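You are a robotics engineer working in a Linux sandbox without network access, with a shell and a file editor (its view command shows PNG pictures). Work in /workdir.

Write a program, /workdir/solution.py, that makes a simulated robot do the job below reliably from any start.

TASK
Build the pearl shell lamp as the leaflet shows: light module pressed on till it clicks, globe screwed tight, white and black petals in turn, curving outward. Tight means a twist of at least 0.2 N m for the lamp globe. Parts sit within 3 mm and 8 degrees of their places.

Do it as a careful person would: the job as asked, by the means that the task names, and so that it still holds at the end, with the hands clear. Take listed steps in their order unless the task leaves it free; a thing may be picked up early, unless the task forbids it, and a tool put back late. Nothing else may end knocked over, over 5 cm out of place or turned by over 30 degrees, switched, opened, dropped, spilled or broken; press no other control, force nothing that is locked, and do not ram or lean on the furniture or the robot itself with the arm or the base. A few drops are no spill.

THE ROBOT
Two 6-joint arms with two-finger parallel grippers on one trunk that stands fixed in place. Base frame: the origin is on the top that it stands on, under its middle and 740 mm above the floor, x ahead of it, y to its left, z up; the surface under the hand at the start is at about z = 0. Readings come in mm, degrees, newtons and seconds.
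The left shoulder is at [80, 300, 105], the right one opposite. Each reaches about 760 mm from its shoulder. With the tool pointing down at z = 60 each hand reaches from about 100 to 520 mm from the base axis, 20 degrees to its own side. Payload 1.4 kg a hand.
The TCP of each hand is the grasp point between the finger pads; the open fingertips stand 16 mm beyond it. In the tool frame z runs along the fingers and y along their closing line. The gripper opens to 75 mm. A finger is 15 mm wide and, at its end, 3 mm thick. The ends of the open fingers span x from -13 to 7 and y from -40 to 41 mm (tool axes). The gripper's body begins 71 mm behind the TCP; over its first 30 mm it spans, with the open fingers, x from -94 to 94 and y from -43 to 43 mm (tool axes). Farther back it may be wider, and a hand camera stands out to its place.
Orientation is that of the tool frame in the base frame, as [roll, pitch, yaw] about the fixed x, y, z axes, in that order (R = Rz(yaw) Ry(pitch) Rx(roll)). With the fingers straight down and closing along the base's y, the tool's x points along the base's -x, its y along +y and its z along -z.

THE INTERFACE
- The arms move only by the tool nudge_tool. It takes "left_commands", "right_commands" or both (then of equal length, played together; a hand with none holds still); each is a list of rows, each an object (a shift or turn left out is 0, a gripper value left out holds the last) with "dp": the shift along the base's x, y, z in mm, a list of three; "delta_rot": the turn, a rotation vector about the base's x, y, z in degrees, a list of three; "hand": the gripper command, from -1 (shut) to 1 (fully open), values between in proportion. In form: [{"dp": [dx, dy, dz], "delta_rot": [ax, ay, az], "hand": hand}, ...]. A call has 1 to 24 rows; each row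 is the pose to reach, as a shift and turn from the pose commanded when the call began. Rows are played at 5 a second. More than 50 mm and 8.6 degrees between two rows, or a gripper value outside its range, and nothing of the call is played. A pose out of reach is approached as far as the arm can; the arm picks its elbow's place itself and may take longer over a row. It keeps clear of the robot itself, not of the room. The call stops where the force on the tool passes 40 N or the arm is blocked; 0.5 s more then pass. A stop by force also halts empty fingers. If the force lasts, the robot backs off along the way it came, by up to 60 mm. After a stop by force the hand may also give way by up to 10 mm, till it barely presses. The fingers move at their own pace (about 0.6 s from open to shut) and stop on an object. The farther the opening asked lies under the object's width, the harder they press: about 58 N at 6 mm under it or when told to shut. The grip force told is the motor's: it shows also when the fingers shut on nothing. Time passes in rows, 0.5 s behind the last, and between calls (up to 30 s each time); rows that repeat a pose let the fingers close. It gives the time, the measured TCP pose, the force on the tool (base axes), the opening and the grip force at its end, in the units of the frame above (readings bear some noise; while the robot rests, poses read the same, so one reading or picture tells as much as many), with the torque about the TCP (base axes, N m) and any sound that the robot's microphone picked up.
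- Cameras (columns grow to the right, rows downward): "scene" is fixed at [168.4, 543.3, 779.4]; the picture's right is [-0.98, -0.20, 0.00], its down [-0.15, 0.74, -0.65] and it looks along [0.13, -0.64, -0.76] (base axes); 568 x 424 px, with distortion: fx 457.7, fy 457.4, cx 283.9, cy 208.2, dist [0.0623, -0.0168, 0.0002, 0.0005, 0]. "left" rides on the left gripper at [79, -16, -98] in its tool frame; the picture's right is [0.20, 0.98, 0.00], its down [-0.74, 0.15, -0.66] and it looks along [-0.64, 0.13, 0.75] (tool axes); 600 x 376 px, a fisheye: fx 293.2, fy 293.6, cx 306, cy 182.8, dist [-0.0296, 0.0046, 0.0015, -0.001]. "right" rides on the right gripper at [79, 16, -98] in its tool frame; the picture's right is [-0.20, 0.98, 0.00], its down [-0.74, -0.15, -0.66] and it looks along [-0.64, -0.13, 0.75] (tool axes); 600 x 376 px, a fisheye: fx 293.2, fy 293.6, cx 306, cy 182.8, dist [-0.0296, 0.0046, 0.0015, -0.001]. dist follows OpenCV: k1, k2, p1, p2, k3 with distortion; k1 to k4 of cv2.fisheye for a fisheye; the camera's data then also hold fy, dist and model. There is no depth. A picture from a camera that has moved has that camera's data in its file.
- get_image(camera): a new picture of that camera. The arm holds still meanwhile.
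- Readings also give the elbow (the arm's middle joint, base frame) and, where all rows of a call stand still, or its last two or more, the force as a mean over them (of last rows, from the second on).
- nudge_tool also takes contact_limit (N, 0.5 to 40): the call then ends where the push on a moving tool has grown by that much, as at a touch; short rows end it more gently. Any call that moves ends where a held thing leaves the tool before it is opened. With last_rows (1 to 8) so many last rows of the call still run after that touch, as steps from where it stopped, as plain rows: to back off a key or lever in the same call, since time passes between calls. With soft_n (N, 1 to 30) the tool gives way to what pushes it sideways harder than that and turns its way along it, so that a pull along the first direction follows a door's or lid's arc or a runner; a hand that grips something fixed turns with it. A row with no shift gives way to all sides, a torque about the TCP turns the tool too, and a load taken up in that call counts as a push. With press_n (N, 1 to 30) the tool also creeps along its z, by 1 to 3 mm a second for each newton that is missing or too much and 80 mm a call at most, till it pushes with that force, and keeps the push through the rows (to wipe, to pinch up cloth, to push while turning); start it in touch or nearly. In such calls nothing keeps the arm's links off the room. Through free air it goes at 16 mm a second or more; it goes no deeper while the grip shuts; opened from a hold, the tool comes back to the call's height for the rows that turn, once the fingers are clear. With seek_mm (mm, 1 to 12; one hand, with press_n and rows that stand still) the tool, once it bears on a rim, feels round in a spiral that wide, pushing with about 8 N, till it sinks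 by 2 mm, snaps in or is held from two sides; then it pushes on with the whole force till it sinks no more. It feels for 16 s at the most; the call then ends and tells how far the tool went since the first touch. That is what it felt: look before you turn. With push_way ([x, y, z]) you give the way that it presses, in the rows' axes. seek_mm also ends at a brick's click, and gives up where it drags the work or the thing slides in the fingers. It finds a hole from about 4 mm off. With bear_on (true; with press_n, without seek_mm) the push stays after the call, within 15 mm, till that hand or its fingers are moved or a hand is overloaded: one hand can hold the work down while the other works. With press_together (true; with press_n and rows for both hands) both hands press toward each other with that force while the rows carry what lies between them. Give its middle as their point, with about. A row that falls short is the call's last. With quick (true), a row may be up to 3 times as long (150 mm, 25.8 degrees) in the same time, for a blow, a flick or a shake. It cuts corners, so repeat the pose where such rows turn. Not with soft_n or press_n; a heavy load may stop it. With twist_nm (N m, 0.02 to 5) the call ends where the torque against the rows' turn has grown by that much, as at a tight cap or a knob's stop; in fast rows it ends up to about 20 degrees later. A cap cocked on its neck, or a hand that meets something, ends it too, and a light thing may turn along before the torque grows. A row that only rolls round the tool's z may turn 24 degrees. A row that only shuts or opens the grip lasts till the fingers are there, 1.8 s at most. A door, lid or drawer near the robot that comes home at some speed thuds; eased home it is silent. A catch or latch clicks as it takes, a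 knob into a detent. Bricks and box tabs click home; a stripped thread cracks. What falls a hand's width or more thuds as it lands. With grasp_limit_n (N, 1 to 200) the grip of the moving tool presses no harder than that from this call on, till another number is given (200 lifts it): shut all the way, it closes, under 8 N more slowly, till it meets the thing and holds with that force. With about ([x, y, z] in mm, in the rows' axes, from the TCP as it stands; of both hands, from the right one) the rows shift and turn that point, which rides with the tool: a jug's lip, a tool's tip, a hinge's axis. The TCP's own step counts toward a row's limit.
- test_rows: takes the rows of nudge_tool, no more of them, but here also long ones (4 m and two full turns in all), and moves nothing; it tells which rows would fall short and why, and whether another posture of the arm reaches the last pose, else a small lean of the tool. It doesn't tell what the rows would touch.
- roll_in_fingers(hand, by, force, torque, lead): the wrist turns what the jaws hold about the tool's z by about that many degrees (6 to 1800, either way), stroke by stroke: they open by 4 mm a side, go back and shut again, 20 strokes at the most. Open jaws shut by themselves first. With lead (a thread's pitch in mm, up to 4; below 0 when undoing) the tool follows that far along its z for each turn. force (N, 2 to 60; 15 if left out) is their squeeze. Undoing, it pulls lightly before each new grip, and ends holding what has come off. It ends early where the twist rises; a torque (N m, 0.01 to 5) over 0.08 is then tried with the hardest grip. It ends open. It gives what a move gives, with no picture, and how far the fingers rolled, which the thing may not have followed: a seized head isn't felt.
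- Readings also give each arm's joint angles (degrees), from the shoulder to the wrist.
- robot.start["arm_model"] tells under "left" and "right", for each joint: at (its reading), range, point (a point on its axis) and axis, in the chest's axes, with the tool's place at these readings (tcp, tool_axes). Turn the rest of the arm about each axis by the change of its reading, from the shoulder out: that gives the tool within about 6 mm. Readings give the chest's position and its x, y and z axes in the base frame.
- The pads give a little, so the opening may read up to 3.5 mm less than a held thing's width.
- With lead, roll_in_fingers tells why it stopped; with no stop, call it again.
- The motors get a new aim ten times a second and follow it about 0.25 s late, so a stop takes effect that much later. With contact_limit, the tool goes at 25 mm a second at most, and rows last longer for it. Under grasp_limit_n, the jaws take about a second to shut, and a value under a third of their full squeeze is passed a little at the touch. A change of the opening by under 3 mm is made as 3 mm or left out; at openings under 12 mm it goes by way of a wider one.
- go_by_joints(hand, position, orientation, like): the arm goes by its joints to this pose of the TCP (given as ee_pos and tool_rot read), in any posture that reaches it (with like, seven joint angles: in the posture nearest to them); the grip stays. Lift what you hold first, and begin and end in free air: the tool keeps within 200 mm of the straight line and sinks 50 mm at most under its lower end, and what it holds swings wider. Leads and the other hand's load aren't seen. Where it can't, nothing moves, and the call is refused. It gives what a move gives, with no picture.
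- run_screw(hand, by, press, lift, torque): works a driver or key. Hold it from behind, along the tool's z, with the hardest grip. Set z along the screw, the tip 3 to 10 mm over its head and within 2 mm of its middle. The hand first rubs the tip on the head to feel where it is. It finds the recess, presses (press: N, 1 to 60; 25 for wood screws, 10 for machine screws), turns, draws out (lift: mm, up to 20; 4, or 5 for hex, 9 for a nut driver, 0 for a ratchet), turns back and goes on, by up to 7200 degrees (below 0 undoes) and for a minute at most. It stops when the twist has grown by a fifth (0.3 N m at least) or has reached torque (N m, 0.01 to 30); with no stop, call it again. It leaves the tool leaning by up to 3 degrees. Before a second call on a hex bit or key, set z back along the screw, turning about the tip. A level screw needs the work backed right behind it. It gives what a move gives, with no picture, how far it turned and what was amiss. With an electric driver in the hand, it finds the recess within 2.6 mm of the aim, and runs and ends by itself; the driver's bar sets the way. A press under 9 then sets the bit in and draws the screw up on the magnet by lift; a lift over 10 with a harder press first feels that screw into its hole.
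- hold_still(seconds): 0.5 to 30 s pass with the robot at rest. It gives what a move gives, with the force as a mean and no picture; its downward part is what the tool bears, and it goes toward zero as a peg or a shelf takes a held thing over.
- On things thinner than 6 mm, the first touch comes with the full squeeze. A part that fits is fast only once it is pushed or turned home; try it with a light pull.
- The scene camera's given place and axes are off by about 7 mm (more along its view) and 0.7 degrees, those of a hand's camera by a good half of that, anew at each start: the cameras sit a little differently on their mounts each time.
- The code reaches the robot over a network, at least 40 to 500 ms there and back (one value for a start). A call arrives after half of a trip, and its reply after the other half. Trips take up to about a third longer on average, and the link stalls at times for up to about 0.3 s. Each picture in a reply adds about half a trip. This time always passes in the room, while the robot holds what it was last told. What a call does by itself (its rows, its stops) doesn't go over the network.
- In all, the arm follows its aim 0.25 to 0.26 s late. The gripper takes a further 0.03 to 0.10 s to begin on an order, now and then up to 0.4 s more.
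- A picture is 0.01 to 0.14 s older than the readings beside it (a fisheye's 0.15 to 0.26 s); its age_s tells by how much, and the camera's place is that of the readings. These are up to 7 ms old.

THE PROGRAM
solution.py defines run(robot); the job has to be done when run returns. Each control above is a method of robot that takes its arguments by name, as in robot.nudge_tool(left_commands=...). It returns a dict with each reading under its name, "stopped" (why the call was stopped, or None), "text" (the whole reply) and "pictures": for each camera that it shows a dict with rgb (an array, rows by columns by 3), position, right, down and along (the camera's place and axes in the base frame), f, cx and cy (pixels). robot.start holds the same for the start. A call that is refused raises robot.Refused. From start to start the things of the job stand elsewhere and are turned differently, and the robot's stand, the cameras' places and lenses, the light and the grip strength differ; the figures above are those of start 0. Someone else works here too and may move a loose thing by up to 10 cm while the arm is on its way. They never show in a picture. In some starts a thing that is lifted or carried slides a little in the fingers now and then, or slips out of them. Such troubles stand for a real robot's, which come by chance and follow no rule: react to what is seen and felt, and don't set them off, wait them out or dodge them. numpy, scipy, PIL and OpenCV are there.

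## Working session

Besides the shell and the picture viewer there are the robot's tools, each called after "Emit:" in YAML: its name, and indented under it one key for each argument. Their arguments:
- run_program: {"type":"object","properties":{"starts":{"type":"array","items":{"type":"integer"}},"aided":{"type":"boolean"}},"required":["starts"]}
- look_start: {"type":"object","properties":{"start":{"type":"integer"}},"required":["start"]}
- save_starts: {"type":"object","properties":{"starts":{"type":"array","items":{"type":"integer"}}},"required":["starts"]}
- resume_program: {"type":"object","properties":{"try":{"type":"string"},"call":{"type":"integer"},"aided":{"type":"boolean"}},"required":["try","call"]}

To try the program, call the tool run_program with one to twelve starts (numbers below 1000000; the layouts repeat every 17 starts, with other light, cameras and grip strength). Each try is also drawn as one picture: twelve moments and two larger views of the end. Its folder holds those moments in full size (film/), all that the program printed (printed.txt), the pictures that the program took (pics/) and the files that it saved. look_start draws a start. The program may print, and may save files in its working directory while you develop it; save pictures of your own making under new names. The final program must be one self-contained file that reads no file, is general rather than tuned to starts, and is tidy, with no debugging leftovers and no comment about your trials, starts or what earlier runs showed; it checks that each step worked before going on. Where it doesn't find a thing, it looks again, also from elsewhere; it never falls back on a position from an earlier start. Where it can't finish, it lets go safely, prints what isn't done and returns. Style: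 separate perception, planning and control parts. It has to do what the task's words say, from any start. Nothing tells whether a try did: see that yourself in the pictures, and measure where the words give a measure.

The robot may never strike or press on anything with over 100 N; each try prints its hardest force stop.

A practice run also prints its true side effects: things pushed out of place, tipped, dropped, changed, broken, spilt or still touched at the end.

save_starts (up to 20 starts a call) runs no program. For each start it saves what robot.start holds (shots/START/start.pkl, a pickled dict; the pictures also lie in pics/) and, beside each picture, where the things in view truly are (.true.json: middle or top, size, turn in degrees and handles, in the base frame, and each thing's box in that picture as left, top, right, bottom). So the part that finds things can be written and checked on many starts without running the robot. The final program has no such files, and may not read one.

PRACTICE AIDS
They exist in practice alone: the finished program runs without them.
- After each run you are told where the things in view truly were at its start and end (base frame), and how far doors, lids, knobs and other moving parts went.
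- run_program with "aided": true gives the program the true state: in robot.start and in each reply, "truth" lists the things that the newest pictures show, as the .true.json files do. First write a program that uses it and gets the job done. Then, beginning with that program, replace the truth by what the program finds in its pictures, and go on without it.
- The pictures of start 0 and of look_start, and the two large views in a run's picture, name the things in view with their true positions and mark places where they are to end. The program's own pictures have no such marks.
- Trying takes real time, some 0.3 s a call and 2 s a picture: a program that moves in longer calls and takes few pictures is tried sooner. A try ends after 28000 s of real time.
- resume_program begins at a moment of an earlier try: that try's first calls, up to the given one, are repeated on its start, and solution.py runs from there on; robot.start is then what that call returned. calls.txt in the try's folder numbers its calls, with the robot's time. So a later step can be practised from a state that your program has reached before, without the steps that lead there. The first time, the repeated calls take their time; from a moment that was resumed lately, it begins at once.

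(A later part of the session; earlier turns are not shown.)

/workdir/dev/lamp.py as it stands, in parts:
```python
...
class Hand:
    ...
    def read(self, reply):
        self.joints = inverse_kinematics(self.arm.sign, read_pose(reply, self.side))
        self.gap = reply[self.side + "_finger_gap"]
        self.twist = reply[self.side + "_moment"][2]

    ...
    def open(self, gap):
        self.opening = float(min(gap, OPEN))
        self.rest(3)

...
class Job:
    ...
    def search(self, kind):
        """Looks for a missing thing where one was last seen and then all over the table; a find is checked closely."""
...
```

View /workdir/runs/057_start308/film.png

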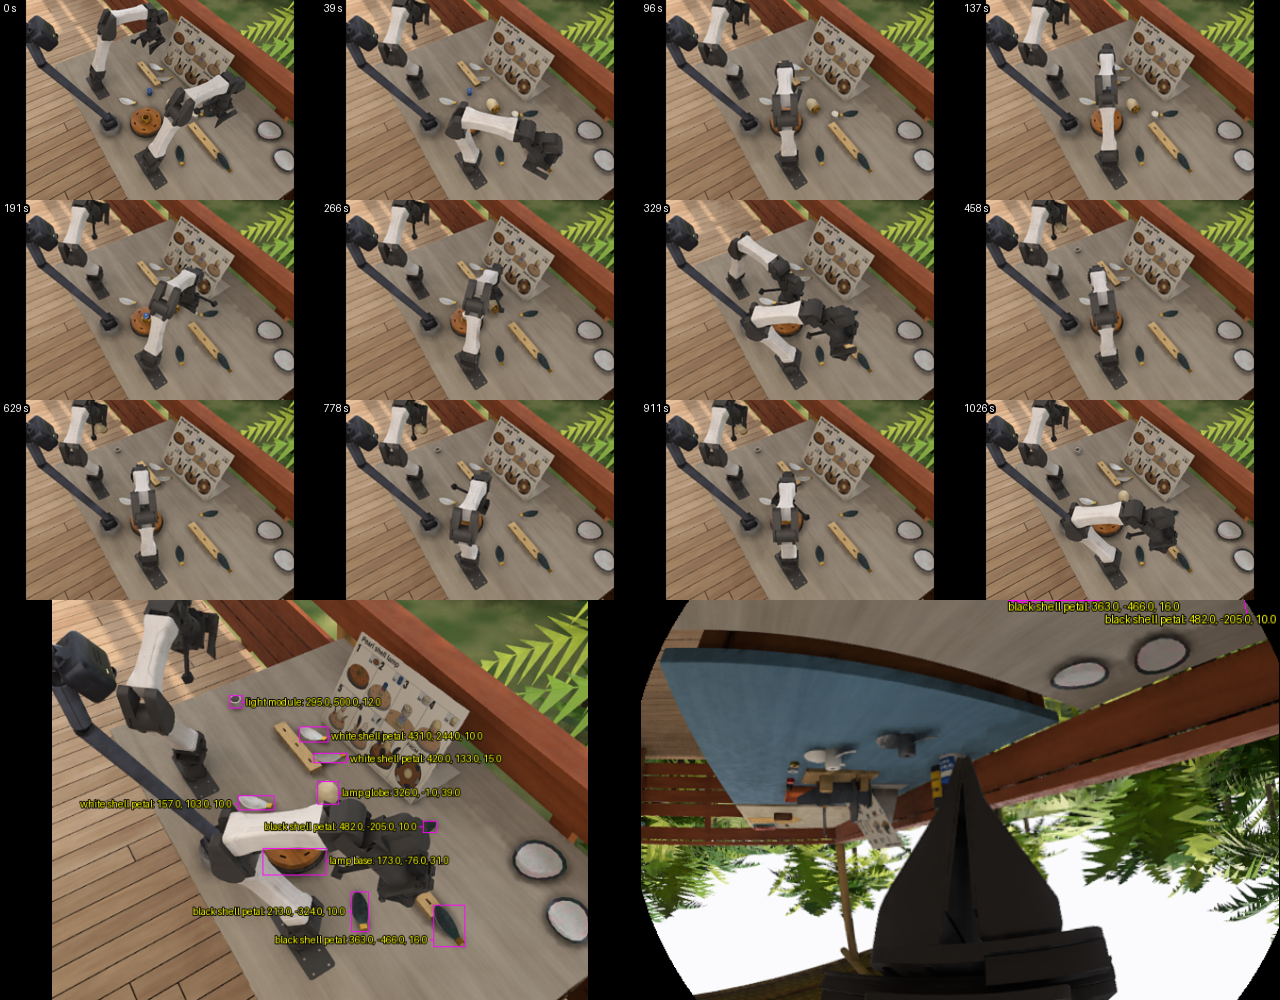

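```bash
cd /workdir && cat runs/057_start308/pics/100_*.json 2>/dev/null | head -c 600; ls runs/057_start308/pics/*.png | xargs -n1 basename | tr '\n' ' '; grep -c . runs/057_start308/calls.txt; grep get_image runs/057_start308/calls.txt | awk '{printf "%s@%s ", $1,$2}'; cat dev/sheet.py
```

```text
000_left.png 000_right.png 000_scene.png 002_left.png 005_left.png 007_left.png 010_left.png 012_left.png 014_left.png 017_left.png 020_left.png 022_left.png 025_left.png 029_right.png 031_right.png 033_right.png 036_right.png 039_right.png 041_right.png 044_right.png 046_right.png 049_right.png 051_right.png 057_right.png 072_right.png 076_right.png 078_right.png 084_right.png 089_right.png 109_right.png 112_right.png 115_right.png 121_right.png 125_right.png 144_right.png 147_right.png 159_right.png 161_right.png 167_right.png 170_right.png 174_left.png 184_right.png 185_left.png 190_left.png 219_right.png 236_right.png 253_right.png 271_right.png 288_right.png 307_right.png 324_right.png 341_right.png 358_right.png 376_right.png 394_right.png 412_right.png 426_right.png 444_right.png 461_right.png 478_right.png 494_right.png 511_right.png 528_right.png 544_right.png 561_right.png 578_right.png 596_right.png 613_left.png 565
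2@3.8 4@6.3 6@8.7 8@11.9 10@14.3 12@16.9 14@20.8 16@24.0 18@27.5 20@31.5 23@39.2 25@41.6 27@44.0 29@47.3 31@49.8 33@52.4 35@56.4 37@59.6 39@63.4 41@67.2 45@97.7 57@119.3 60@124.7 62@127.4 67@137.5 71@143.3 87@172.9 90@179.5 92@182.1 97@191.8 101@200.9 117@230.9 120@238.4 130@257.3 132@260.0 137@270.0 140@274.8 143@280.5 152@297.1 153@297.7 158@308.5 184@364.9 199@391.6 215@417.6 232@445.2 248@473.8 266@506.1 282@532.0 298@562.2 314@589.0 331@616.5 348@644.3 365@672.8 379@695.2 396@726.0 412@752.6 428@780.5 444@809.2 460@836.4 476@865.0 492@891.3 508@919.7 525@948.7 542@978.8 559@1011.2 import sys,cv2,numpy as np,glob,os
# sheet.py out cols scale rot files...
out,cols,sc,rot=sys.argv[1],int(sys.argv[2]),float(sys.argv[3]),int(sys.argv[4])
ims=[]
for f in sys.argv[5:]:
    im=cv2.imread(f)
    if rot and 'scene' not in f: im=im[::-1,::-1].copy()
    im=cv2.resize(im,None,fx=sc,fy=sc,interpolation=cv2.INTER_CUBIC if sc>1 else cv2.INTER_AREA)
    cv2.putText(im,os.path.basename(f)[:-4],(5,18),0,0.55,(0,255,255),1,cv2.LINE_AA)
    ims.append(im)
H=max(i.shape[0] for i in ims);W=max(i.shape[1] for i in ims)
ims=[cv2.copyMakeBorder(i,0,H-i.shape[0],0,W-i.shape[1],0) for i in ims]
while len(ims)%cols: ims.append(ims[0]*0)
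cv2.imwrite(out,np.vstack([np.hstack(ims[k:k+cols]) for k in range(0,len(ims),cols)]))
```

```bash
cd /workdir && P=runs/057_start308/pics; python3 dev/sheet.py view/a.png 2 1 1 $P/147_right.png $P/184_right.png $P/185_left.png $P/190_left.png $P/219_right.png $P/236_right.png; sed -n 150,186p runs/057_start308/calls.txt | awk '{printf "%s@%s:%s ", $1,$2,substr($4,1,3)}'; cat runs/057_start308/pics/190_left.json | head -c 700
```

```text
150@295.6:nud 151@296.8:nud 152@297.1:get 153@297.7:get 154@302.3:nud 155@303.7:nud 156@306.4:nud 157@308.1:nud 158@308.5:get 159@310.8:nud 160@312.5:nud 161@314.3:nud 162@316.0:nud 163@318.2:nud 164@319.8:nud 165@321.7:nud 166@323.6:nud 167@325.4:nud 168@327.3:nud 169@329.2:nud 170@331.2:nud 171@333.1:nud 172@335.2:nud 173@337.3:nud 174@339.4:nud 175@341.4:nud 176@343.5:nud 177@345.7:nud 178@347.7:nud 179@350.6:nud 180@351.9:nud 181@357.0:nud 182@362.8:nud 183@364.6:nud 184@364.9:get 185@367.0:nud 186@369.1:nud {"position": [83.7, 10.4, 263.8], "right": [0.6741, 0.7227, -0.1528], "down": [0.562, -0.3676, 0.741], "along": [0.4794, -0.5854, -0.6539], "f": 293.2, "cx": 306.0, "cy": 182.8, "fy": 293.6, "dist": [-0.0296, 0.0046, 0.0015, -0.001], "model": "fisheye", "age_s": 0.241}
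```

View /workdir/view/a.png

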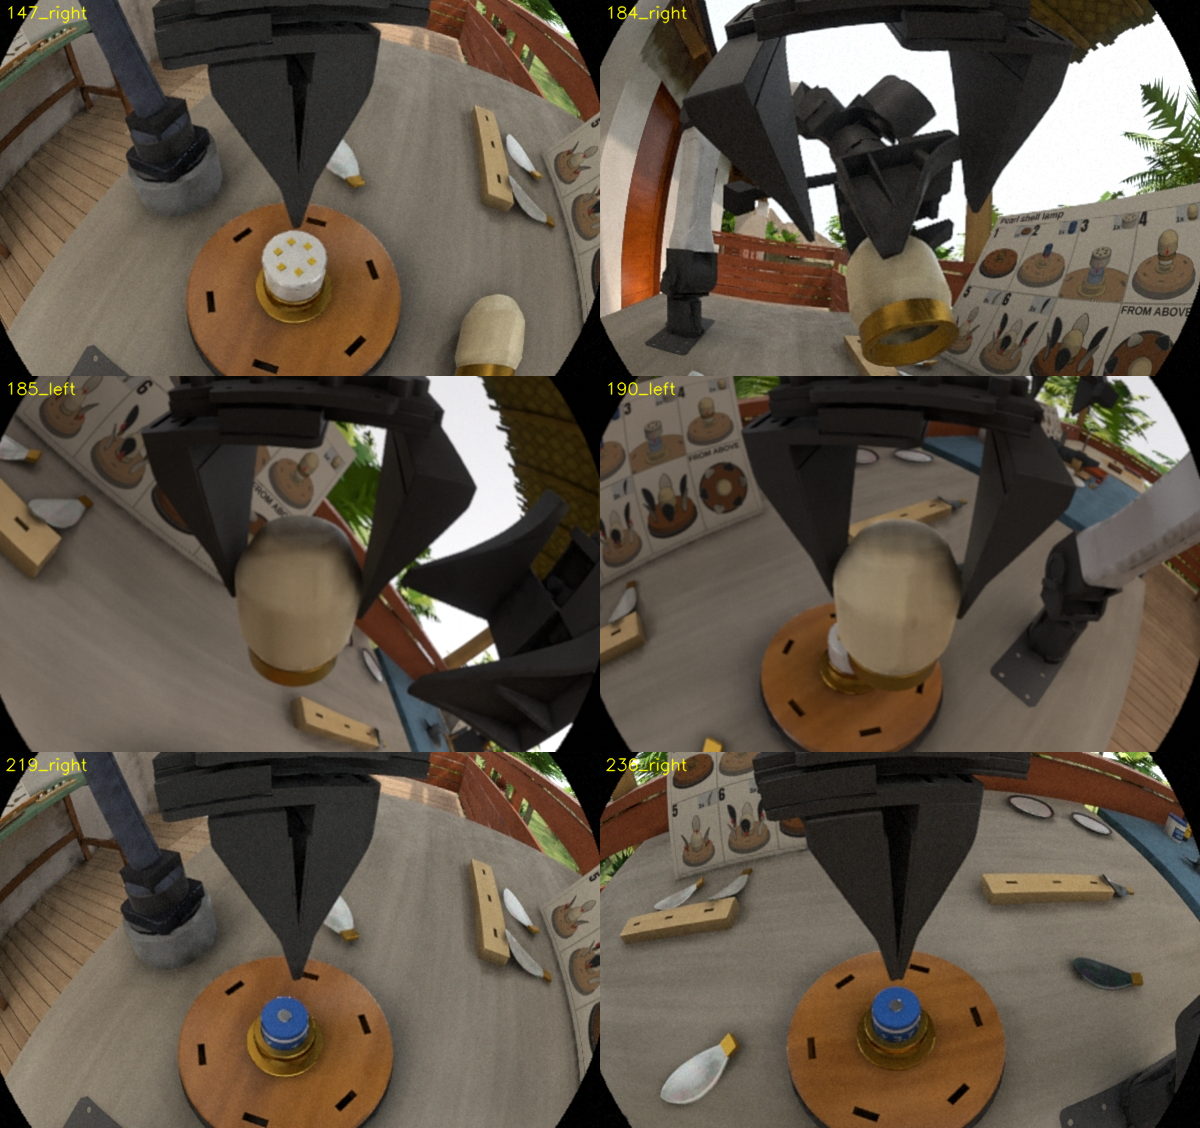

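```bash
cd /workdir && python3 - <<'E'
import glob,re
for d in sorted(glob.glob('runs/05[256]_*')):
    L=open(d+'/out.txt').read().splitlines(); kind=None; out=[]
    for i,l in enumerate(L):
        m=re.search(r'PICK (\w+)',l)
        if m: kind=m.group(1)
        if kind=='globe' and 'FIT ' in l:
            blk=[]
            for x in L[i:i+25]:
                blk.append(x)
                if 'insert' in x or 'Trying' in x: break
            ld=[x for x in blk if 'load' in x]; lp=[x for x in blk if 'lamp ' in x]
            e=lambda x:re.search(r'err (\[.*?\])( dtilt \S+)',x).group(0)[4:] if x and 'err' in x else ''
            print(d[-12:].replace('_start',':'),re.search(r'FIT (\w)',l).group(1),l.split('down')[-1],'load',e(ld[-1]) if ld else '','lamp',e(lp[-1]).split('dtilt')[0] if lp else '',[x.split()[-1]+x.split()[0] for x in blk if 'heard' in x])
            print('    ',re.sub(r'\[ ','[',blk[-1].split('insert')[-1])[:420])
E
```

```text
052:155 l  15. load [3.1 1.9 2.3] dtilt -0.1 lamp [0.9 1. 2.1]  []
      30. [-3.4 -0.8 6.1] [-3. -1. -1.2] [-3.2 -1.3 -4.2] [-2. -1.2 -7.9] [-1.3 -2.7 -12. ] [-0.9 -2.3 -18.4] [0. -2.5 -24.1] [-0.1 -2.3 -30. ] [2.5, -3.7, 1.5]
052:159 l  31.1 load [3.8 2.8 1.1] dtilt -0.6 lamp [ 3.2 1.2 -0.8]  []
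      25.3 [2.8 -3.3 6.5] [2.9 -1.5 6.6] [2.6 -1.1 7. ] [3.2 -0.4 -0.5] [3.7 -2.1 -3.8] [1.9 -3.4 -8.4] [1.7 -4. -13.2] [1.5 -4.7 -17.8] [1.4 -5. -22.4] [1.6 -4.5 -23.8] [1.6 -4.2 -24.6] [2.3 -4. -25.3] [-2.6, 2.7, 11.8]
052:161 l  13.4 load [ 2.6 -0.5 -1.2] dtilt -0.0 lamp [ 2.1 -0.3 -2.6]  []
      30. [-4. 0.9 6.4] [-2.5 0.2 6.7] [-3.4 -1. 1. ] [-3.2 -0.3 -0.8] [-1.3 1.1 -3. ] [-0.6 2.6 -5.2] [-0.8 2.9 -8.1] [-0.6 3. -12.6] [-0.6 2.6 -17.4] [-0.5 2.6 -21.9] [-0.3 2.7 -23.9] [0.2 2.8 -24.3] [0.1 2.8 -30. ] [-0.6, 0.0, 2.6]
052:165 l  29.6 load [ 8.9 -4.4 -8.6] dtilt -1.8 lamp [ 1.9 -0.7 -2.2]  []
      9. [-3.4 2.3 5.2] [-3. 1.9 5.3] [-3.2 0.9 6.1] [-1.8 -0.6 0.5] [-1.4 -0.1 -1.8] [-0.3 2.7 -5.4] [-0.9 2.7 -7.3] [-1. 2.5 -8.3] [-1.1 2.2 -8.7] [-0.8 1.8 -9. ] [-3.5, 1.5, 12.7]
052:165 l  31.3 load [ 5.2 -6.5 -7. ] dtilt -2.2 lamp [ 1.2 -1.6 -2.1]  []
      29.2 [-3.5 1.7 7. ] [-3.9 1.3 5.7] [-2.6 0.2 6.8] [-2.4 1.1 -0.1] [-4.6 2.9 -4.7] [-4.2 1.9 -6.7] [1.1 0.3 -10.9] [1.8 0.3 -16.7] [2.2 -0.3 -22.7] [2. -1. -29.2] [1.6, -0.6, 1.8]
052:168 l  12.6 load [ 4. -3.5 -8.1] dtilt -0.6 lamp [-0.8 -1.7 -1.9]  []
      7.9 [-2.5 -0.1 6. ] [-2.5 0.4 -0.9] [-2.8 1.4 -4.9] [-2.3 1.6 -5.8] [-1.8 0.7 -6.4] [-1.5 0.8 -7.5] [-2.1 0.3 -7.5] [-1.6 0.4 -7.9] [-4.6, 4.6, 10.8]
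052:168 l  15.7 load [ 5.3 -0.6 -8.2] dtilt 0.0 lamp [ 1.2 0.3 -2.5]  []
      7. [-3. -0.5 6.1] [-2.8 0.3 -0.8] [-3.5 1.2 -4.1] [-2.8 0.9 -4.8] [-1. 1. -5.2] [-2.6 0.8 -5.5] [-3.6 1. -6.6] [-4.1 0.8 -6.7] [-3.7 0.8 -7. ] [0.8, -0.5, 14.2]
052:168 l  15.5 load [ 5.9 1.3 -7.9] dtilt 0.2 lamp [ 2.2 1.4 -1.1]  []
      30. [3. 0.4 7.7] [3.3 0.5 -0.8] [4.3 1.7 -4.7] [3.3 2.4 -6. ] [0.3 0.3 -9.3] [-0.7 -0.3 -13.7] [-0.8 0.5 -18.9] [-1.1 0.3 -25. ] [-1. 0.1 -30. ] [5.0, -6.5, 1.8]
052:169 r  14.2 load [ 4.8 -0.3 2.8] dtilt -0.3 lamp [4.1 0.4 1.7]  []
      23.7 [3.4 -0.2 6.4] [2.7 0.9 0.4] [3. 1.5 -0.7] [1.7 2. -2.2] [1. 2.9 -4.4] [-3.6 3.9 -6.6] [-2.7 3.8 -9.7] [-1.9 3.4 -14.1] [-1. 3.4 -17.3] [-1. 3.1 -19.3] [-0.9 3.1 -23. ] [-0.2 3. -23.4] [-0.3 3.1 -23.7] [1.6, -0.6, 16.3]
055:206 l  14.2 load [ 6.3 0.3 -2.3] dtilt -1.7 lamp [3. 1.1 1.9]  []
      27.8 [3.3 -0.6 7.2] [2. -0.2 1.2] [2.1 -0.5 -0.3] [0.5 -1.1 -0.8] [-1.3 -0.2 -3.2] [-1.4 -0.2 -6.3] [-0.2 0.8 -8.7] [0.7 0.5 -15.1] [1.4 0.5 -19.8] [2.1 0.2 -25.8] [2.7 -0.1 -27.8] [3.0, -4.3, 5.2]
055:211 r  12.8 load [1.7 0.2 1.1] dtilt -0.7 lamp [ 0.6 -0.2 1.1]  []
      19.7 [-2.9 -2.1 6.6] [-2.3 -1.4 6.8] [-2.5 -0.3 6.5] [-2.9 -0.1 0.6] [-3.5 -1. -1.6] [-2.3 -1.5 -1.8] [-2.3 -1.4 -1.9] [-1.4 -1.1 -2.4] [5.4 -1.6 -3.7] [5.8 -1.8 -5.1] [4.5 -1.7 -9.5] [3.2 -1.2 -15. ] [2.4 -2. -18.3] [2.2 -1.9 -18.9] [2.5 -1.9 -19.7] [1.7, -0.7, 15.6]
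055:212 l  10.7 load [ 4. 0.2 -6. ] dtilt -0.7 lamp [ 2.4 -0.1 -2.4]  []
      27.5 [-2.8 1. 6.5] [-2.1 0.2 1.5] [-1.9 0.7 0.9] [-0.3 1.2 -0.4] [0.2 2.3 -2.7] [3.7 0.7 -4.4] [6.4 -0.7 -6.8] [5. -0.5 -10. ] [4.6 -0.8 -15.9] [3.5 -0.5 -21.3] [3. -0.3 -26.9] [3.1 -0. -27.5] [2.7, 0.0, 4.3]
055:214 l  44.9 load [4.5 3.2 4.8] dtilt -1.0 lamp [3.8 0.3 2.2]  []
      25.2 [3. -2.1 5.1] [2. 0.5 7.9] [2.1 -1.4 -1.3] [3. -4.9 -7.4] [1.2 -6.2 -11.3] [0.8 -6.6 -16. ] [1.4 -6.5 -17.8] [2.1 -6.2 -20. ] [2.3 -6.4 -23.7] [3.2 -5.8 -23.9] [3.2 -5.9 -25.2] [3.6 -5.6 -25.2] [-3.8, 8.5, 6.2]
055:215 r  15.1 load [ 2. -0.3 0.1] dtilt -0.4 lamp [ 2.3 -0.4 -0.1]  []
      30.3 [3.4 1.1 6.7] [3. 0.1 0.3] [3.2 1. -1.7] [1.4 1.7 -5.2] [1.8 2.6 -9. ] [1. 2.6 -15.7] [1. 2.7 -22.6] [0.7 2.8 -24.6] [0.3 2.7 -24.8] [-0.3 1.9 -30.3] [-3.0, -5.5, -1.9]
055:218 r  14.7 load [ 4.3 -0.9 -6.1] dtilt -0.2 lamp [-0.4 -0.7 -1.7]  []
      28.3 [3.3 -1. 7.2] [3. -0. 0.5] [3.5 0. -0.9] [2.2 -0.1 -1.7] [1.3 0.9 -2.5] [-3.5 0.9 -4.3] [-4.2 1.1 -6.7] [-2.7 1.2 -9.1] [-1.9 1.4 -13.5] [-2. 1.6 -18.4] [-1.5 1.6 -22.9] [-1.5 1.4 -23.9] [-0.8 0.9 -28.3] [2.9, 1.5, 7.2]
055:220 r  13.5 load [ 4.2 -0.4 1.7] dtilt 0.7 lamp [ 2.5 -0.5 1.1]  []
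      28.6 [-1.6 -0.1 5.4] [-1.6 -0.7 5.8] [-1.9 -0.5 6.3] [-2.3 0.7 1.7] [-2.3 1.9 -0.7] [-1.6 2.4 -2.7] [1.8 2.8 -4.5] [2.9 1.9 -5.6] [2. 1.7 -8.5] [2.1 1.8 -12.3] [2.2 1.7 -15.1] [1.7 1.4 -19.1] [1.9 1.1 -22.9] [1.5 1.3 -24.3] [1. 0.8 -27.2] [1.2 0.4 -28.6] [-2.4, -5.8, -2.1]
056:222 r  45.8 load [ 5. 4.3 -3.5] dtilt -3.3 lamp [ 1. 2.2 -1.6]  []
      28. [4.8 -0.3 4.3] [3.6 -1.4 6.1] [4. -0.6 6. ] [2.3 -0.1 1.8] [5.2 -1.5 -3.3] [3.5 -1.6 -4.9] [2.1 -2.2 -6.5] [1.8 -2.1 -10.5] [1.5 -1.8 -15. ] [1.3 -1.9 -19.3] [0.8 -2. -23.6] [0.5 -2. -28. ] [-0.2, 0.8, 1.3]
056:224 l  15.4 load [-0.2 -1.8 -0.2] dtilt 1.1 lamp [-1.9 -2.1 -0.4]  []
      29.4 [3.4 2. 5.5] [3.3 -0.1 7. ] [2.4 -0.2 -0.4] [3.1 0.2 -2.9] [2.5 0.7 -4.8] [0.3 0.1 -6.5] [0.3 1.2 -10.2] [0.6 2. -17.2] [1.1 2.6 -23.2] [1.1 3.3 -25.6] [1. 3.3 -26.3] [0.7 3.3 -29.4] [0.7, 0.9, 1.3]
056:225 l  10.8 load [ 3.8 -0.4 -1.9] dtilt -2.0 lamp [ 1.3 -0.5 1.6]  []
      27.3 [2.7 -1.9 6.7] [2.9 -0.8 6.4] [3.1 0.1 1.5] [3. -0.2 0.7] [2.7 -0.7 -0.9] [0.2 0.2 -3.5] [-0.7 0.3 -5.3] [-0.8 0.2 -10.1] [-0.9 -0.4 -15.6] [-0.7 -0.2 -22.3] [-0.5 0.2 -26.1] [0.2 -0.2 -26.8] [-0.3 -1.3 -27.3] [1.2, -1.1, 11.7]
056:226 l  14.7 load [ 0.8 -1.8 -3.5] dtilt -0.5 lamp [-1. -2.2 -3.3]  []
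      25.9 [2.9 0.6 6.5] [3.5 -0.3 -0.5] [3.9 -0.2 -1.5] [3. -0.6 -1.5] [0.7 -0.8 -1.8] [-2.2 -0.2 -1.7] [-5.1 -0.3 -3.2] [-5.9 -0.8 -4.9] [-6.6 -1.4 -5.2] [-5.4 -1.6 -9.3] [-5.1 -2.7 -14.2] [-3.5 -3.2 -21. ] [-3.2 -3.4 -24.3] [-2.7 -3.1 -25.2] [-2.2 -2.9 -25.9] [3.3, 0.1, 13.0]
056:227 l  30.8 load [1.9 3.5 1.6] dtilt -1.0 lamp [ 2.8 1.1 -1.3]  []
      23.2 [3.7 -1.9 7.3] [3.3 -1.6 7.2] [2.5 -0.2 5.8] [2.5 -1.5 -1.9] [2.8 -4. -6.2] [2.7 -4.1 -11.2] [2.9 -5. -17.1] [2.8 -5.2 -21.4] [3.2 -5. -22.6] [2.6 -4.4 -23. ] [3. -4.2 -23.2] [-2.0, 2.0, 13.3]
056:230 r  44.9 load [ 1.1 -2.6 -0.6] dtilt 0.9 lamp [-1.5 1.2 -1.2]  []
      25.2 [3.8 0.9 6.1] [3.1 0.8 6.4] [3.5 -0.6 -2.2] [4.6 -1.3 -7.6] [4.7 -1.3 -10.8] [4.9 -1.3 -15. ] [4.4 -1.9 -20.1] [5. -0.9 -23.5] [4.6 -1.9 -24.1] [4.3 -2. -25.2] [4.2 -2.1 -25.2] [-5.7, -6.4, 5.2]
056:232 r  15. load [1.3 0.9 0.5] dtilt -0.5 lamp [ 1. -0.4 0.3]  []
      25.6 [3.2 0.6 6.1] [3.8 0.1 -0.6] [2.8 0.8 -3.4] [1.5 1.2 -5.1] [1.6 2. -9.5] [1.8 1.9 -15.4] [1.8 1.7 -21.3] [0.8 1.8 -24. ] [0.9 1.8 -25.2] [1.3 1.9 -25.3] [1.6 2.1 -25.6] [-2.7, -7.1, 7.5]
056:233 l  33.4 load [ 8.2 -5. -8.4] dtilt -2.8 lamp [ 1. -1.1 -1.5]  []
      9.3 [-2.6 1.8 8.2] [-2.7 2.4 6.4] [-2.5 0.8 5.4] [-4.6 1.3 -2.4] [-6.5 5.2 -6.6] [-5.7 4.9 -7.7] [-5.5 3.6 -8.7] [-4.8 2.3 -8.9] [-4.8 1.6 -9.3] [-5.9, 4.2, 11.1]
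056:233 l  33.6 load [ 4.2 -5.1 -5.7] dtilt -1.4 lamp [ 0.9 -1.2 -0.6]  []
      28.4 [-3.9 3.1 5.3] [-4.1 2.4 5.1] [-2.6 0.9 6. ] [-2. -0.2 3.2] [-2.3 1.1 1.6] [-1.8 2.5 0.3] [1.1 3.3 -1.2] [3.4 4.6 -4.3] [4.5 3.6 -4.5] [4.8 3.5 -5.1] [4.1 0.3 -7.3] [2. -0.6 -11.7] [1.1 -1.2 -16.1] [0.6 -1.3 -21.7] [0.4 -1.9 -26.2] [-0.3 -2. -28.4] [3.4, -0.7, 1.4]
056:234 r  14.8 load [ 2.1 -2.5 -0.9] dtilt -0.0 lamp [-1. -3.4 0.1]  []
      26.2 [-3.2 0.9 6.1] [-2.8 0.6 -1. ] [-2.2 0.6 -4.5] [-0.8 1.5 -8.3] [-0.9 2.7 -13.1] [-0.8 2.1 -19.5] [-0.8 1.9 -24.6] [-0.9 1.5 -25.4] [-0.9 1.8 -26.2] [-2.3, -4.0, 6.0]
056:236 l  15.3 load [-1.9 -0.7 -5.1] dtilt -0.8 lamp [-2.7 -0.9 -2.3]  []
      26.2 [-2. 1. 7.1] [-2.5 -0.6 -0.4] [-2.5 -0.6 -1.7] [-1.7 -0.4 -3.2] [2.8 0.2 -5.8] [1.4 1.3 -9.9] [1.7 1. -16.6] [1.2 1.3 -23.3] [1.7 1.9 -26. ] [1.1 1.9 -25.9] [0.6 1.8 -26.2] [3.7, -4.0, 6.5]
```

```bash
cd /workdir && for r in 052_start165 052_start168 056_start233 055_start218; do echo $r; awk '/PICK globe/{f=1} f&&/insert/{print substr($0,1,60); exit} f{print}' runs/$r/out.txt | sed 's/truth \[[^]]*\]//; s/  */ /g' | cut -c1-190; done; cat dev/ev.py
```

```text
052_start165
[110 171s] PICK globe right cost 7.6 w 56.5 open 75.0 gc 0.0 at [ 178.7 -153.2 29.2] down 0.
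[116 179s] take tilt 90 err [ 0.1 -1. 4.2] dtilt 1.7
[119 185s] gap 57.4 slip [-0.6 0. 0.6 -0. -0.3 0. ]
[121 187s] load own True 1 seen 0.83 q 0.80 step [-1.7 -0.3 0.1 -0.4 1.7 -0. ] sd [0.5 0.2 0.4 0.2 0.5 0.3] tilt 90 err [ 2. -2. 3.4] dtilt 3.5
[121 187s] PASS cost 6.2 [388.7 6.5 136.4]
[125 195s] load own True 1 seen 0.84 q 0.75 step [-0.1 -0. -0.1 0.1 0.5 0. ] sd [0.4 0.2 0.3 0.2 0.4 0.3] tilt 52 err [ 3.1 -2.5 -0.3] dtilt 1.1
[131 204s] take tilt 52 err [ 2.3 -0.5 1.9] dtilt 0.1
[134 210s] gap 57.4 slip [-0.2 -0. 0.7 -0. -0.2 -0. ]
[138 214s] load other True 1 seen 0.78 q 0.73 step [-0. -0.6 -0.2 -0.8 0. 0. ] sd [0.3 1. 0.8 0.7 0.3 0.3] tilt 52 err [1. 0.5 0.5] dtilt 0.5
[139 214s] load own True 8 seen 0.89 q 0.62 step [ 0.8 -7.1 -7.8 0.6 0.8 -1.6] sd [0.5 0.9 0.5 1.2 0.5 2.3] tilt 52 err [11.4 0.5 -1.4] dtilt 0.8
[140 218s] FIT left cost 1.0 [355.9 -13.7 58. ] down 29.6
[144 224s] load own True 1 seen 0.89 q 0.70 step [-0.4 0.8 0.1 1.6 0.2 -1. ] sd [0.3 0.7 0.4 0.8 0.3 2. ] tilt 8 err [ 8.9 -4.4 -8.6] dtilt -1.8
[144 224s] lamp True slots 2 seen 0.37 m 0.78 tilt 0 err [ 1.9 -0.7 -2.2] dtilt 0.2
[154 240s] insert 9. [-3.4 2.3 5.2] [-3. 1.9 5.3] [-3.2 0.
052_start168
[111 185s] PICK globe right cost 7.2 w 56.5 open 75.0 gc 0.0 at [ 495.4 -184.5 29.2] down 15.
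[116 193s] take tilt 90 err [-2.1 2.2 -2.7] dtilt 0.5
[119 199s] gap 55.8 slip [ 0.1 0. 0.5 0. 0.1 -0. ]
[121 201s] load own True 1 seen 0.72 q 0.76 step [-1.2 -0.3 -0.4 -0.3 1.4 0. ] sd [0.6 0.2 0.4 0.2 0.7 0.3] tilt 90 err [-1.1 1.6 -1.4] dtilt 1.7
[121 201s] PASS cost 5.7 [388.7 6.5 136.4]
[124 205s] load own True 1 seen 0.75 q 0.73 step [-0.4 0. -0.3 0. 1.7 -0. ] sd [0.5 0.2 0.4 0.2 0.5 0.3] tilt 51 err [-0.1 -0.4 -0.8] dtilt 2.6
[129 214s] take tilt 51 err [ 1.4 1.4 -0.3] dtilt 0.8
[132 220s] gap 55.8 slip [-0.7 0. 0.1 0. -0.2 0. ]
[136 224s] load other True 1 seen 0.78 q 0.82 step [-0. 0.5 -0.2 0.5 0. 0. ] sd [0.3 1. 0.8 0.7 0.3 0.3] tilt 51 err [ 1.2 1.9 -0.6] dtilt 0.6
[137 224s] load own True 8 seen 0.81 q 0.60 step [ 1.4 -4.5 -8.2 -2.6 0.1 0.9] sd [0.5 0.8 0.8 0.8 0.4 2.4] tilt 51 err [ 8.7 -0.1 -5.4] dtilt 2.1
[138 228s] FIT left cost 1.3 [327.8 -21.9 58. ] down 12.6
[138 228s] vantage [-4.6 19. 15.7]
[142 234s] load own True 8 seen 0.82 q 0.71 step [ 0.4 1.3 1.2 3.1 -0.5 0.5] sd [0.4 0.7 0.6 0.7 0.4 2.1] tilt 8 err [ 4. -3.5 -8.1] dtilt -0.6
[142 234s] lamp True slots 3 seen 0.56 m 0.80 tilt 0 err [-0.8 -1.7 -1.9] dtilt 0.8
[151 249s] insert 7.9 [-2.5 -0.1 6. ] [-2.5 0.4 -0.9] [-2.
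056_start233
[109 181s] PICK globe right cost 7.6 w 56.5 open 75.0 gc 0.0 at [ 178.4 -153.1 29.3] down 0.
[114 188s] take tilt 90 err [ 0.9 -1.7 5.4] dtilt 0.4
[117 194s] gap 57.4 slip [ 1.2 0. -1.3 -0. -0.1 -0. ]
[119 196s] load own True 1 seen 0.83 q 0.85 step [-0.7 -0. -0.4 0.1 1.5 0. ] sd [0.5 0.2 0.4 0.2 0.6 0.3] tilt 90 err [ 1.3 -0.9 4.9] dtilt 2.0
[119 196s] PASS cost 6.2 [388.7 6.5 136.4]
[124 206s] load own True 1 seen 0.82 q 0.78 step [ 0. 0.1 -0.1 0.3 0.6 0. ] sd [0.4 0.2 0.3 0.2 0.5 0.3] tilt 53 err [ 2.8 -1.4 0.8] dtilt -0.5
[130 215s] take tilt 53 err [ 3.4 -0. 1.8] dtilt -0.4
[133 221s] gap 57.3 slip [-0.1 -0. 0.3 -0. 0.1 0. ]
[137 226s] load other True 1 seen 0.76 q 0.79 step [ 0. 0.2 -0.3 0. -0. 0. ] sd [0.3 1. 0.8 0.7 0.3 0.3] tilt 53 err [4.3 1.2 0.4] dtilt -0.3
[138 226s] load own True 8 seen 0.89 q 0.68 step [ 0.7 -5. -7.3 3.3 0.6 -1.3] sd [0.5 0.9 0.5 1.2 0.4 2.3] tilt 53 err [14.5 0.6 -1.3] dtilt -1.6
[139 230s] FIT left cost 1.0 [354.6 -12.4 58. ] down 33.4
[143 236s] load own True 8 seen 0.90 q 0.66 step [-0.3 0.4 0.3 0.2 0.6 -0.5] sd [0.3 0.7 0.3 0.8 0.3 2. ] tilt 8 err [ 8.2 -5. -8.4] dtilt -2.8
[143 236s] lamp True slots 2 seen 0.33 m 0.83 tilt 0 err [ 1. -1.1 -1.5] dtilt 0.3
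[152 251s] insert 9.3 [-2.6 1.8 8.2] [-2.7 2.4 6.4] [-2.5 
055_start218
[109 201s] PICK globe left cost 8.5 w 56.5 open 75.0 gc 0.5 at [ 186.2 -214.9 29.3] down 21.1
[116 216s] take tilt 90 err [ 3.6 -1.3 2.8] dtilt 3.4
[119 222s] gap 55.8 slip [-1. -0. 1. -0. -0.1 -0. ]
[121 225s] load own True 1 seen 0.72 q 0.71 step [-1.6 0.2 -0.1 0.2 0.4 0. ] sd [0.5 0.3 0.5 0.3 0.4 0.3] tilt 90 err [ 3.9 -1.8 2.1] dtilt 3.8
[121 225s] PASS cost 6.1 [367.5 129. 152.1]
[125 234s] load own True 1 seen 0.72 q 0.83 step [-0.1 0. 0.2 0.1 -0.4 0. ] sd [0.4 0.2 0.4 0.2 0.3 0.3] tilt 54 err [ 4.5 -0.1 2.1] dtilt 1.9
[131 246s] take tilt 54 err [ 5.4 -2.2 1.3] dtilt -0.8
[134 252s] gap 56.0 slip [-0. -0. -1. 0. -0.4 -0. ]
[138 257s] load other True 1 seen 0.63 q 0.83 step [-0. 0.6 0.1 0.8 0. -0. ] sd [0.3 1. 0.8 0.7 0.3 0.3] tilt 54 err [ 5.5 -1.4 1.5] dtilt 0.1
[139 257s] load own True 8 seen 0.78 q 0.69 step [ 0.7 0.7 -3.9 -0.9 -0.5 0. ] sd [0.4 0.7 0.6 0.7 0.3 0.7] tilt 54 err [ 8.3 -0.3 -0.3] dtilt -0.9
[140 261s] FIT right cost 0.9 [ 375.5 -177.9 58. ] down 14.7
[140 261s] vantage [19.3 1.8 5. ]
[144 267s] load own True 8 seen 0.79 q 0.60 step [ 0.1 0.3 0.2 0.3 -0.3 -0.1] sd [0.3 0.5 0.5 0.6 0.3 0.7] tilt 6 err [ 4.3 -0.9 -6.1] dtilt -0.2
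[144 267s] lamp True slots 3 seen 0.46 m 0.80 tilt 0 err [-0.4 -0.7 -1.7] dtilt 0.7
[158 293s] insert 28.3 [ 3.3 -1. 7.2] [ 3. -0. 0.5] [ 3.5 
from wrap import *
import lib
np.set_printoptions(precision=2,suppress=True,linewidth=220)
class Run:
    def __init__(s,run):
        s.dir=glob.glob(f'/workdir/runs/{run}*')[0]; d=pickle.load(open(s.dir+'/log.pkl','rb')); s.log={n:(a,k,r) for n,a,k,r in d['log']}; s.ev=d['ev']; s.arms=d['arms']
    def view(s,n,gap=None):
        a,k,r=s.log[n]; h=k['camera']; p={**r['pic'],'rgb':cv2.imread(f'{s.dir}/v/{n}.png')[...,::-1].copy()}
        m=n
        while gap is None: m-=1; gap=s.log[m][2].get(h+'_finger_gap')
        v=View(s.arms[h],p,gap); v.raw=p['rgb']; v.mask_fingers(); v.even_light(); v.truth=r.get('truth'); return v
    def job(s,n):
        j=pickle.load(open(f'{s.dir}/ck/{n}.pkl','rb')); W=j.world
        if 'free_ahead' not in W.__dict__:
            W.free_ahead=np.full(len(ACROSS),470.); T=W.things
            if n and os.path.exists(f'{s.dir}/ck/42.pkl'): W.things=pickle.load(open(f'{s.dir}/ck/42.pkl','rb')).world.things
            W.note_free_table(); W.things=T
        return j
def over(v,items,k=3,size=(400,400),at=None,mask=False):
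    im=cv2.resize(v.raw,None,fx=k,fy=k,interpolation=cv2.INTER_CUBIC)
    if mask: im[cv2.resize(v.free,None,fx=k,fy=k,interpolation=0)==0]//=2
    for shape,T,col in items:
        for u in v.camera.project(apply(T,shape.outline(inv(T)[:3,3])[0])): cv2.circle(im,tuple(np.round((u+.5)*k-.5).astype(int)),1,col,-1)
    c=(v.camera.project(apply(items[0][1],items[0][0].middle)) if at is None else np.array(at))*k
    x=int(np.clip(c[0]-size[0]/2,0,im.shape[1]-size[0])); y=int(np.clip(c[1]-size[1]/2,0,im.shape[0]-size[1]))
    return np.ascontiguousarray(im[y:y+size[1],x:x+size[0]][::-1,::-1])
def tile(R,n,k=2,size=(400,400)):
    v=R.view(n); it=[]
    for e in R.ev:
        if e['n']!=n: continue
        if e['k']=='load': S=SHAPES[e['after'].kind]; it+=[(S,inv(e['camera'])@e['after'].pose,(255,0,0)),(S,inv(e['camera'])@e['before'].pose,(0,255,0))]
        else: it+=[(SHAPES[e['kind']],e['after'],(255,0,255))]
    im=over(v,it,k,size) if it else cv2.resize(v.raw[::-1,::-1],size); cv2.putText(im,str(n),(4,16),0,.55,(255,255,0),2); return im
if __name__=='__main__':
    k=float(sys.argv[1]); ims=[]
    for a in sys.argv[2:]:
        run,ns=a.split(':'); R=Run(run); ims+=[tile(R,int(n),k,(400,400) if k>1.1 else (int(600*k),int(376*k))) for n in ns.split(',')]
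    if os.path.exists('/workdir/view/a.png'): os.remove('/workdir/view/a.png')
    lib.sheet(ims,min(len(ims),3 if k>1.1 or k<.8 else 2))
```

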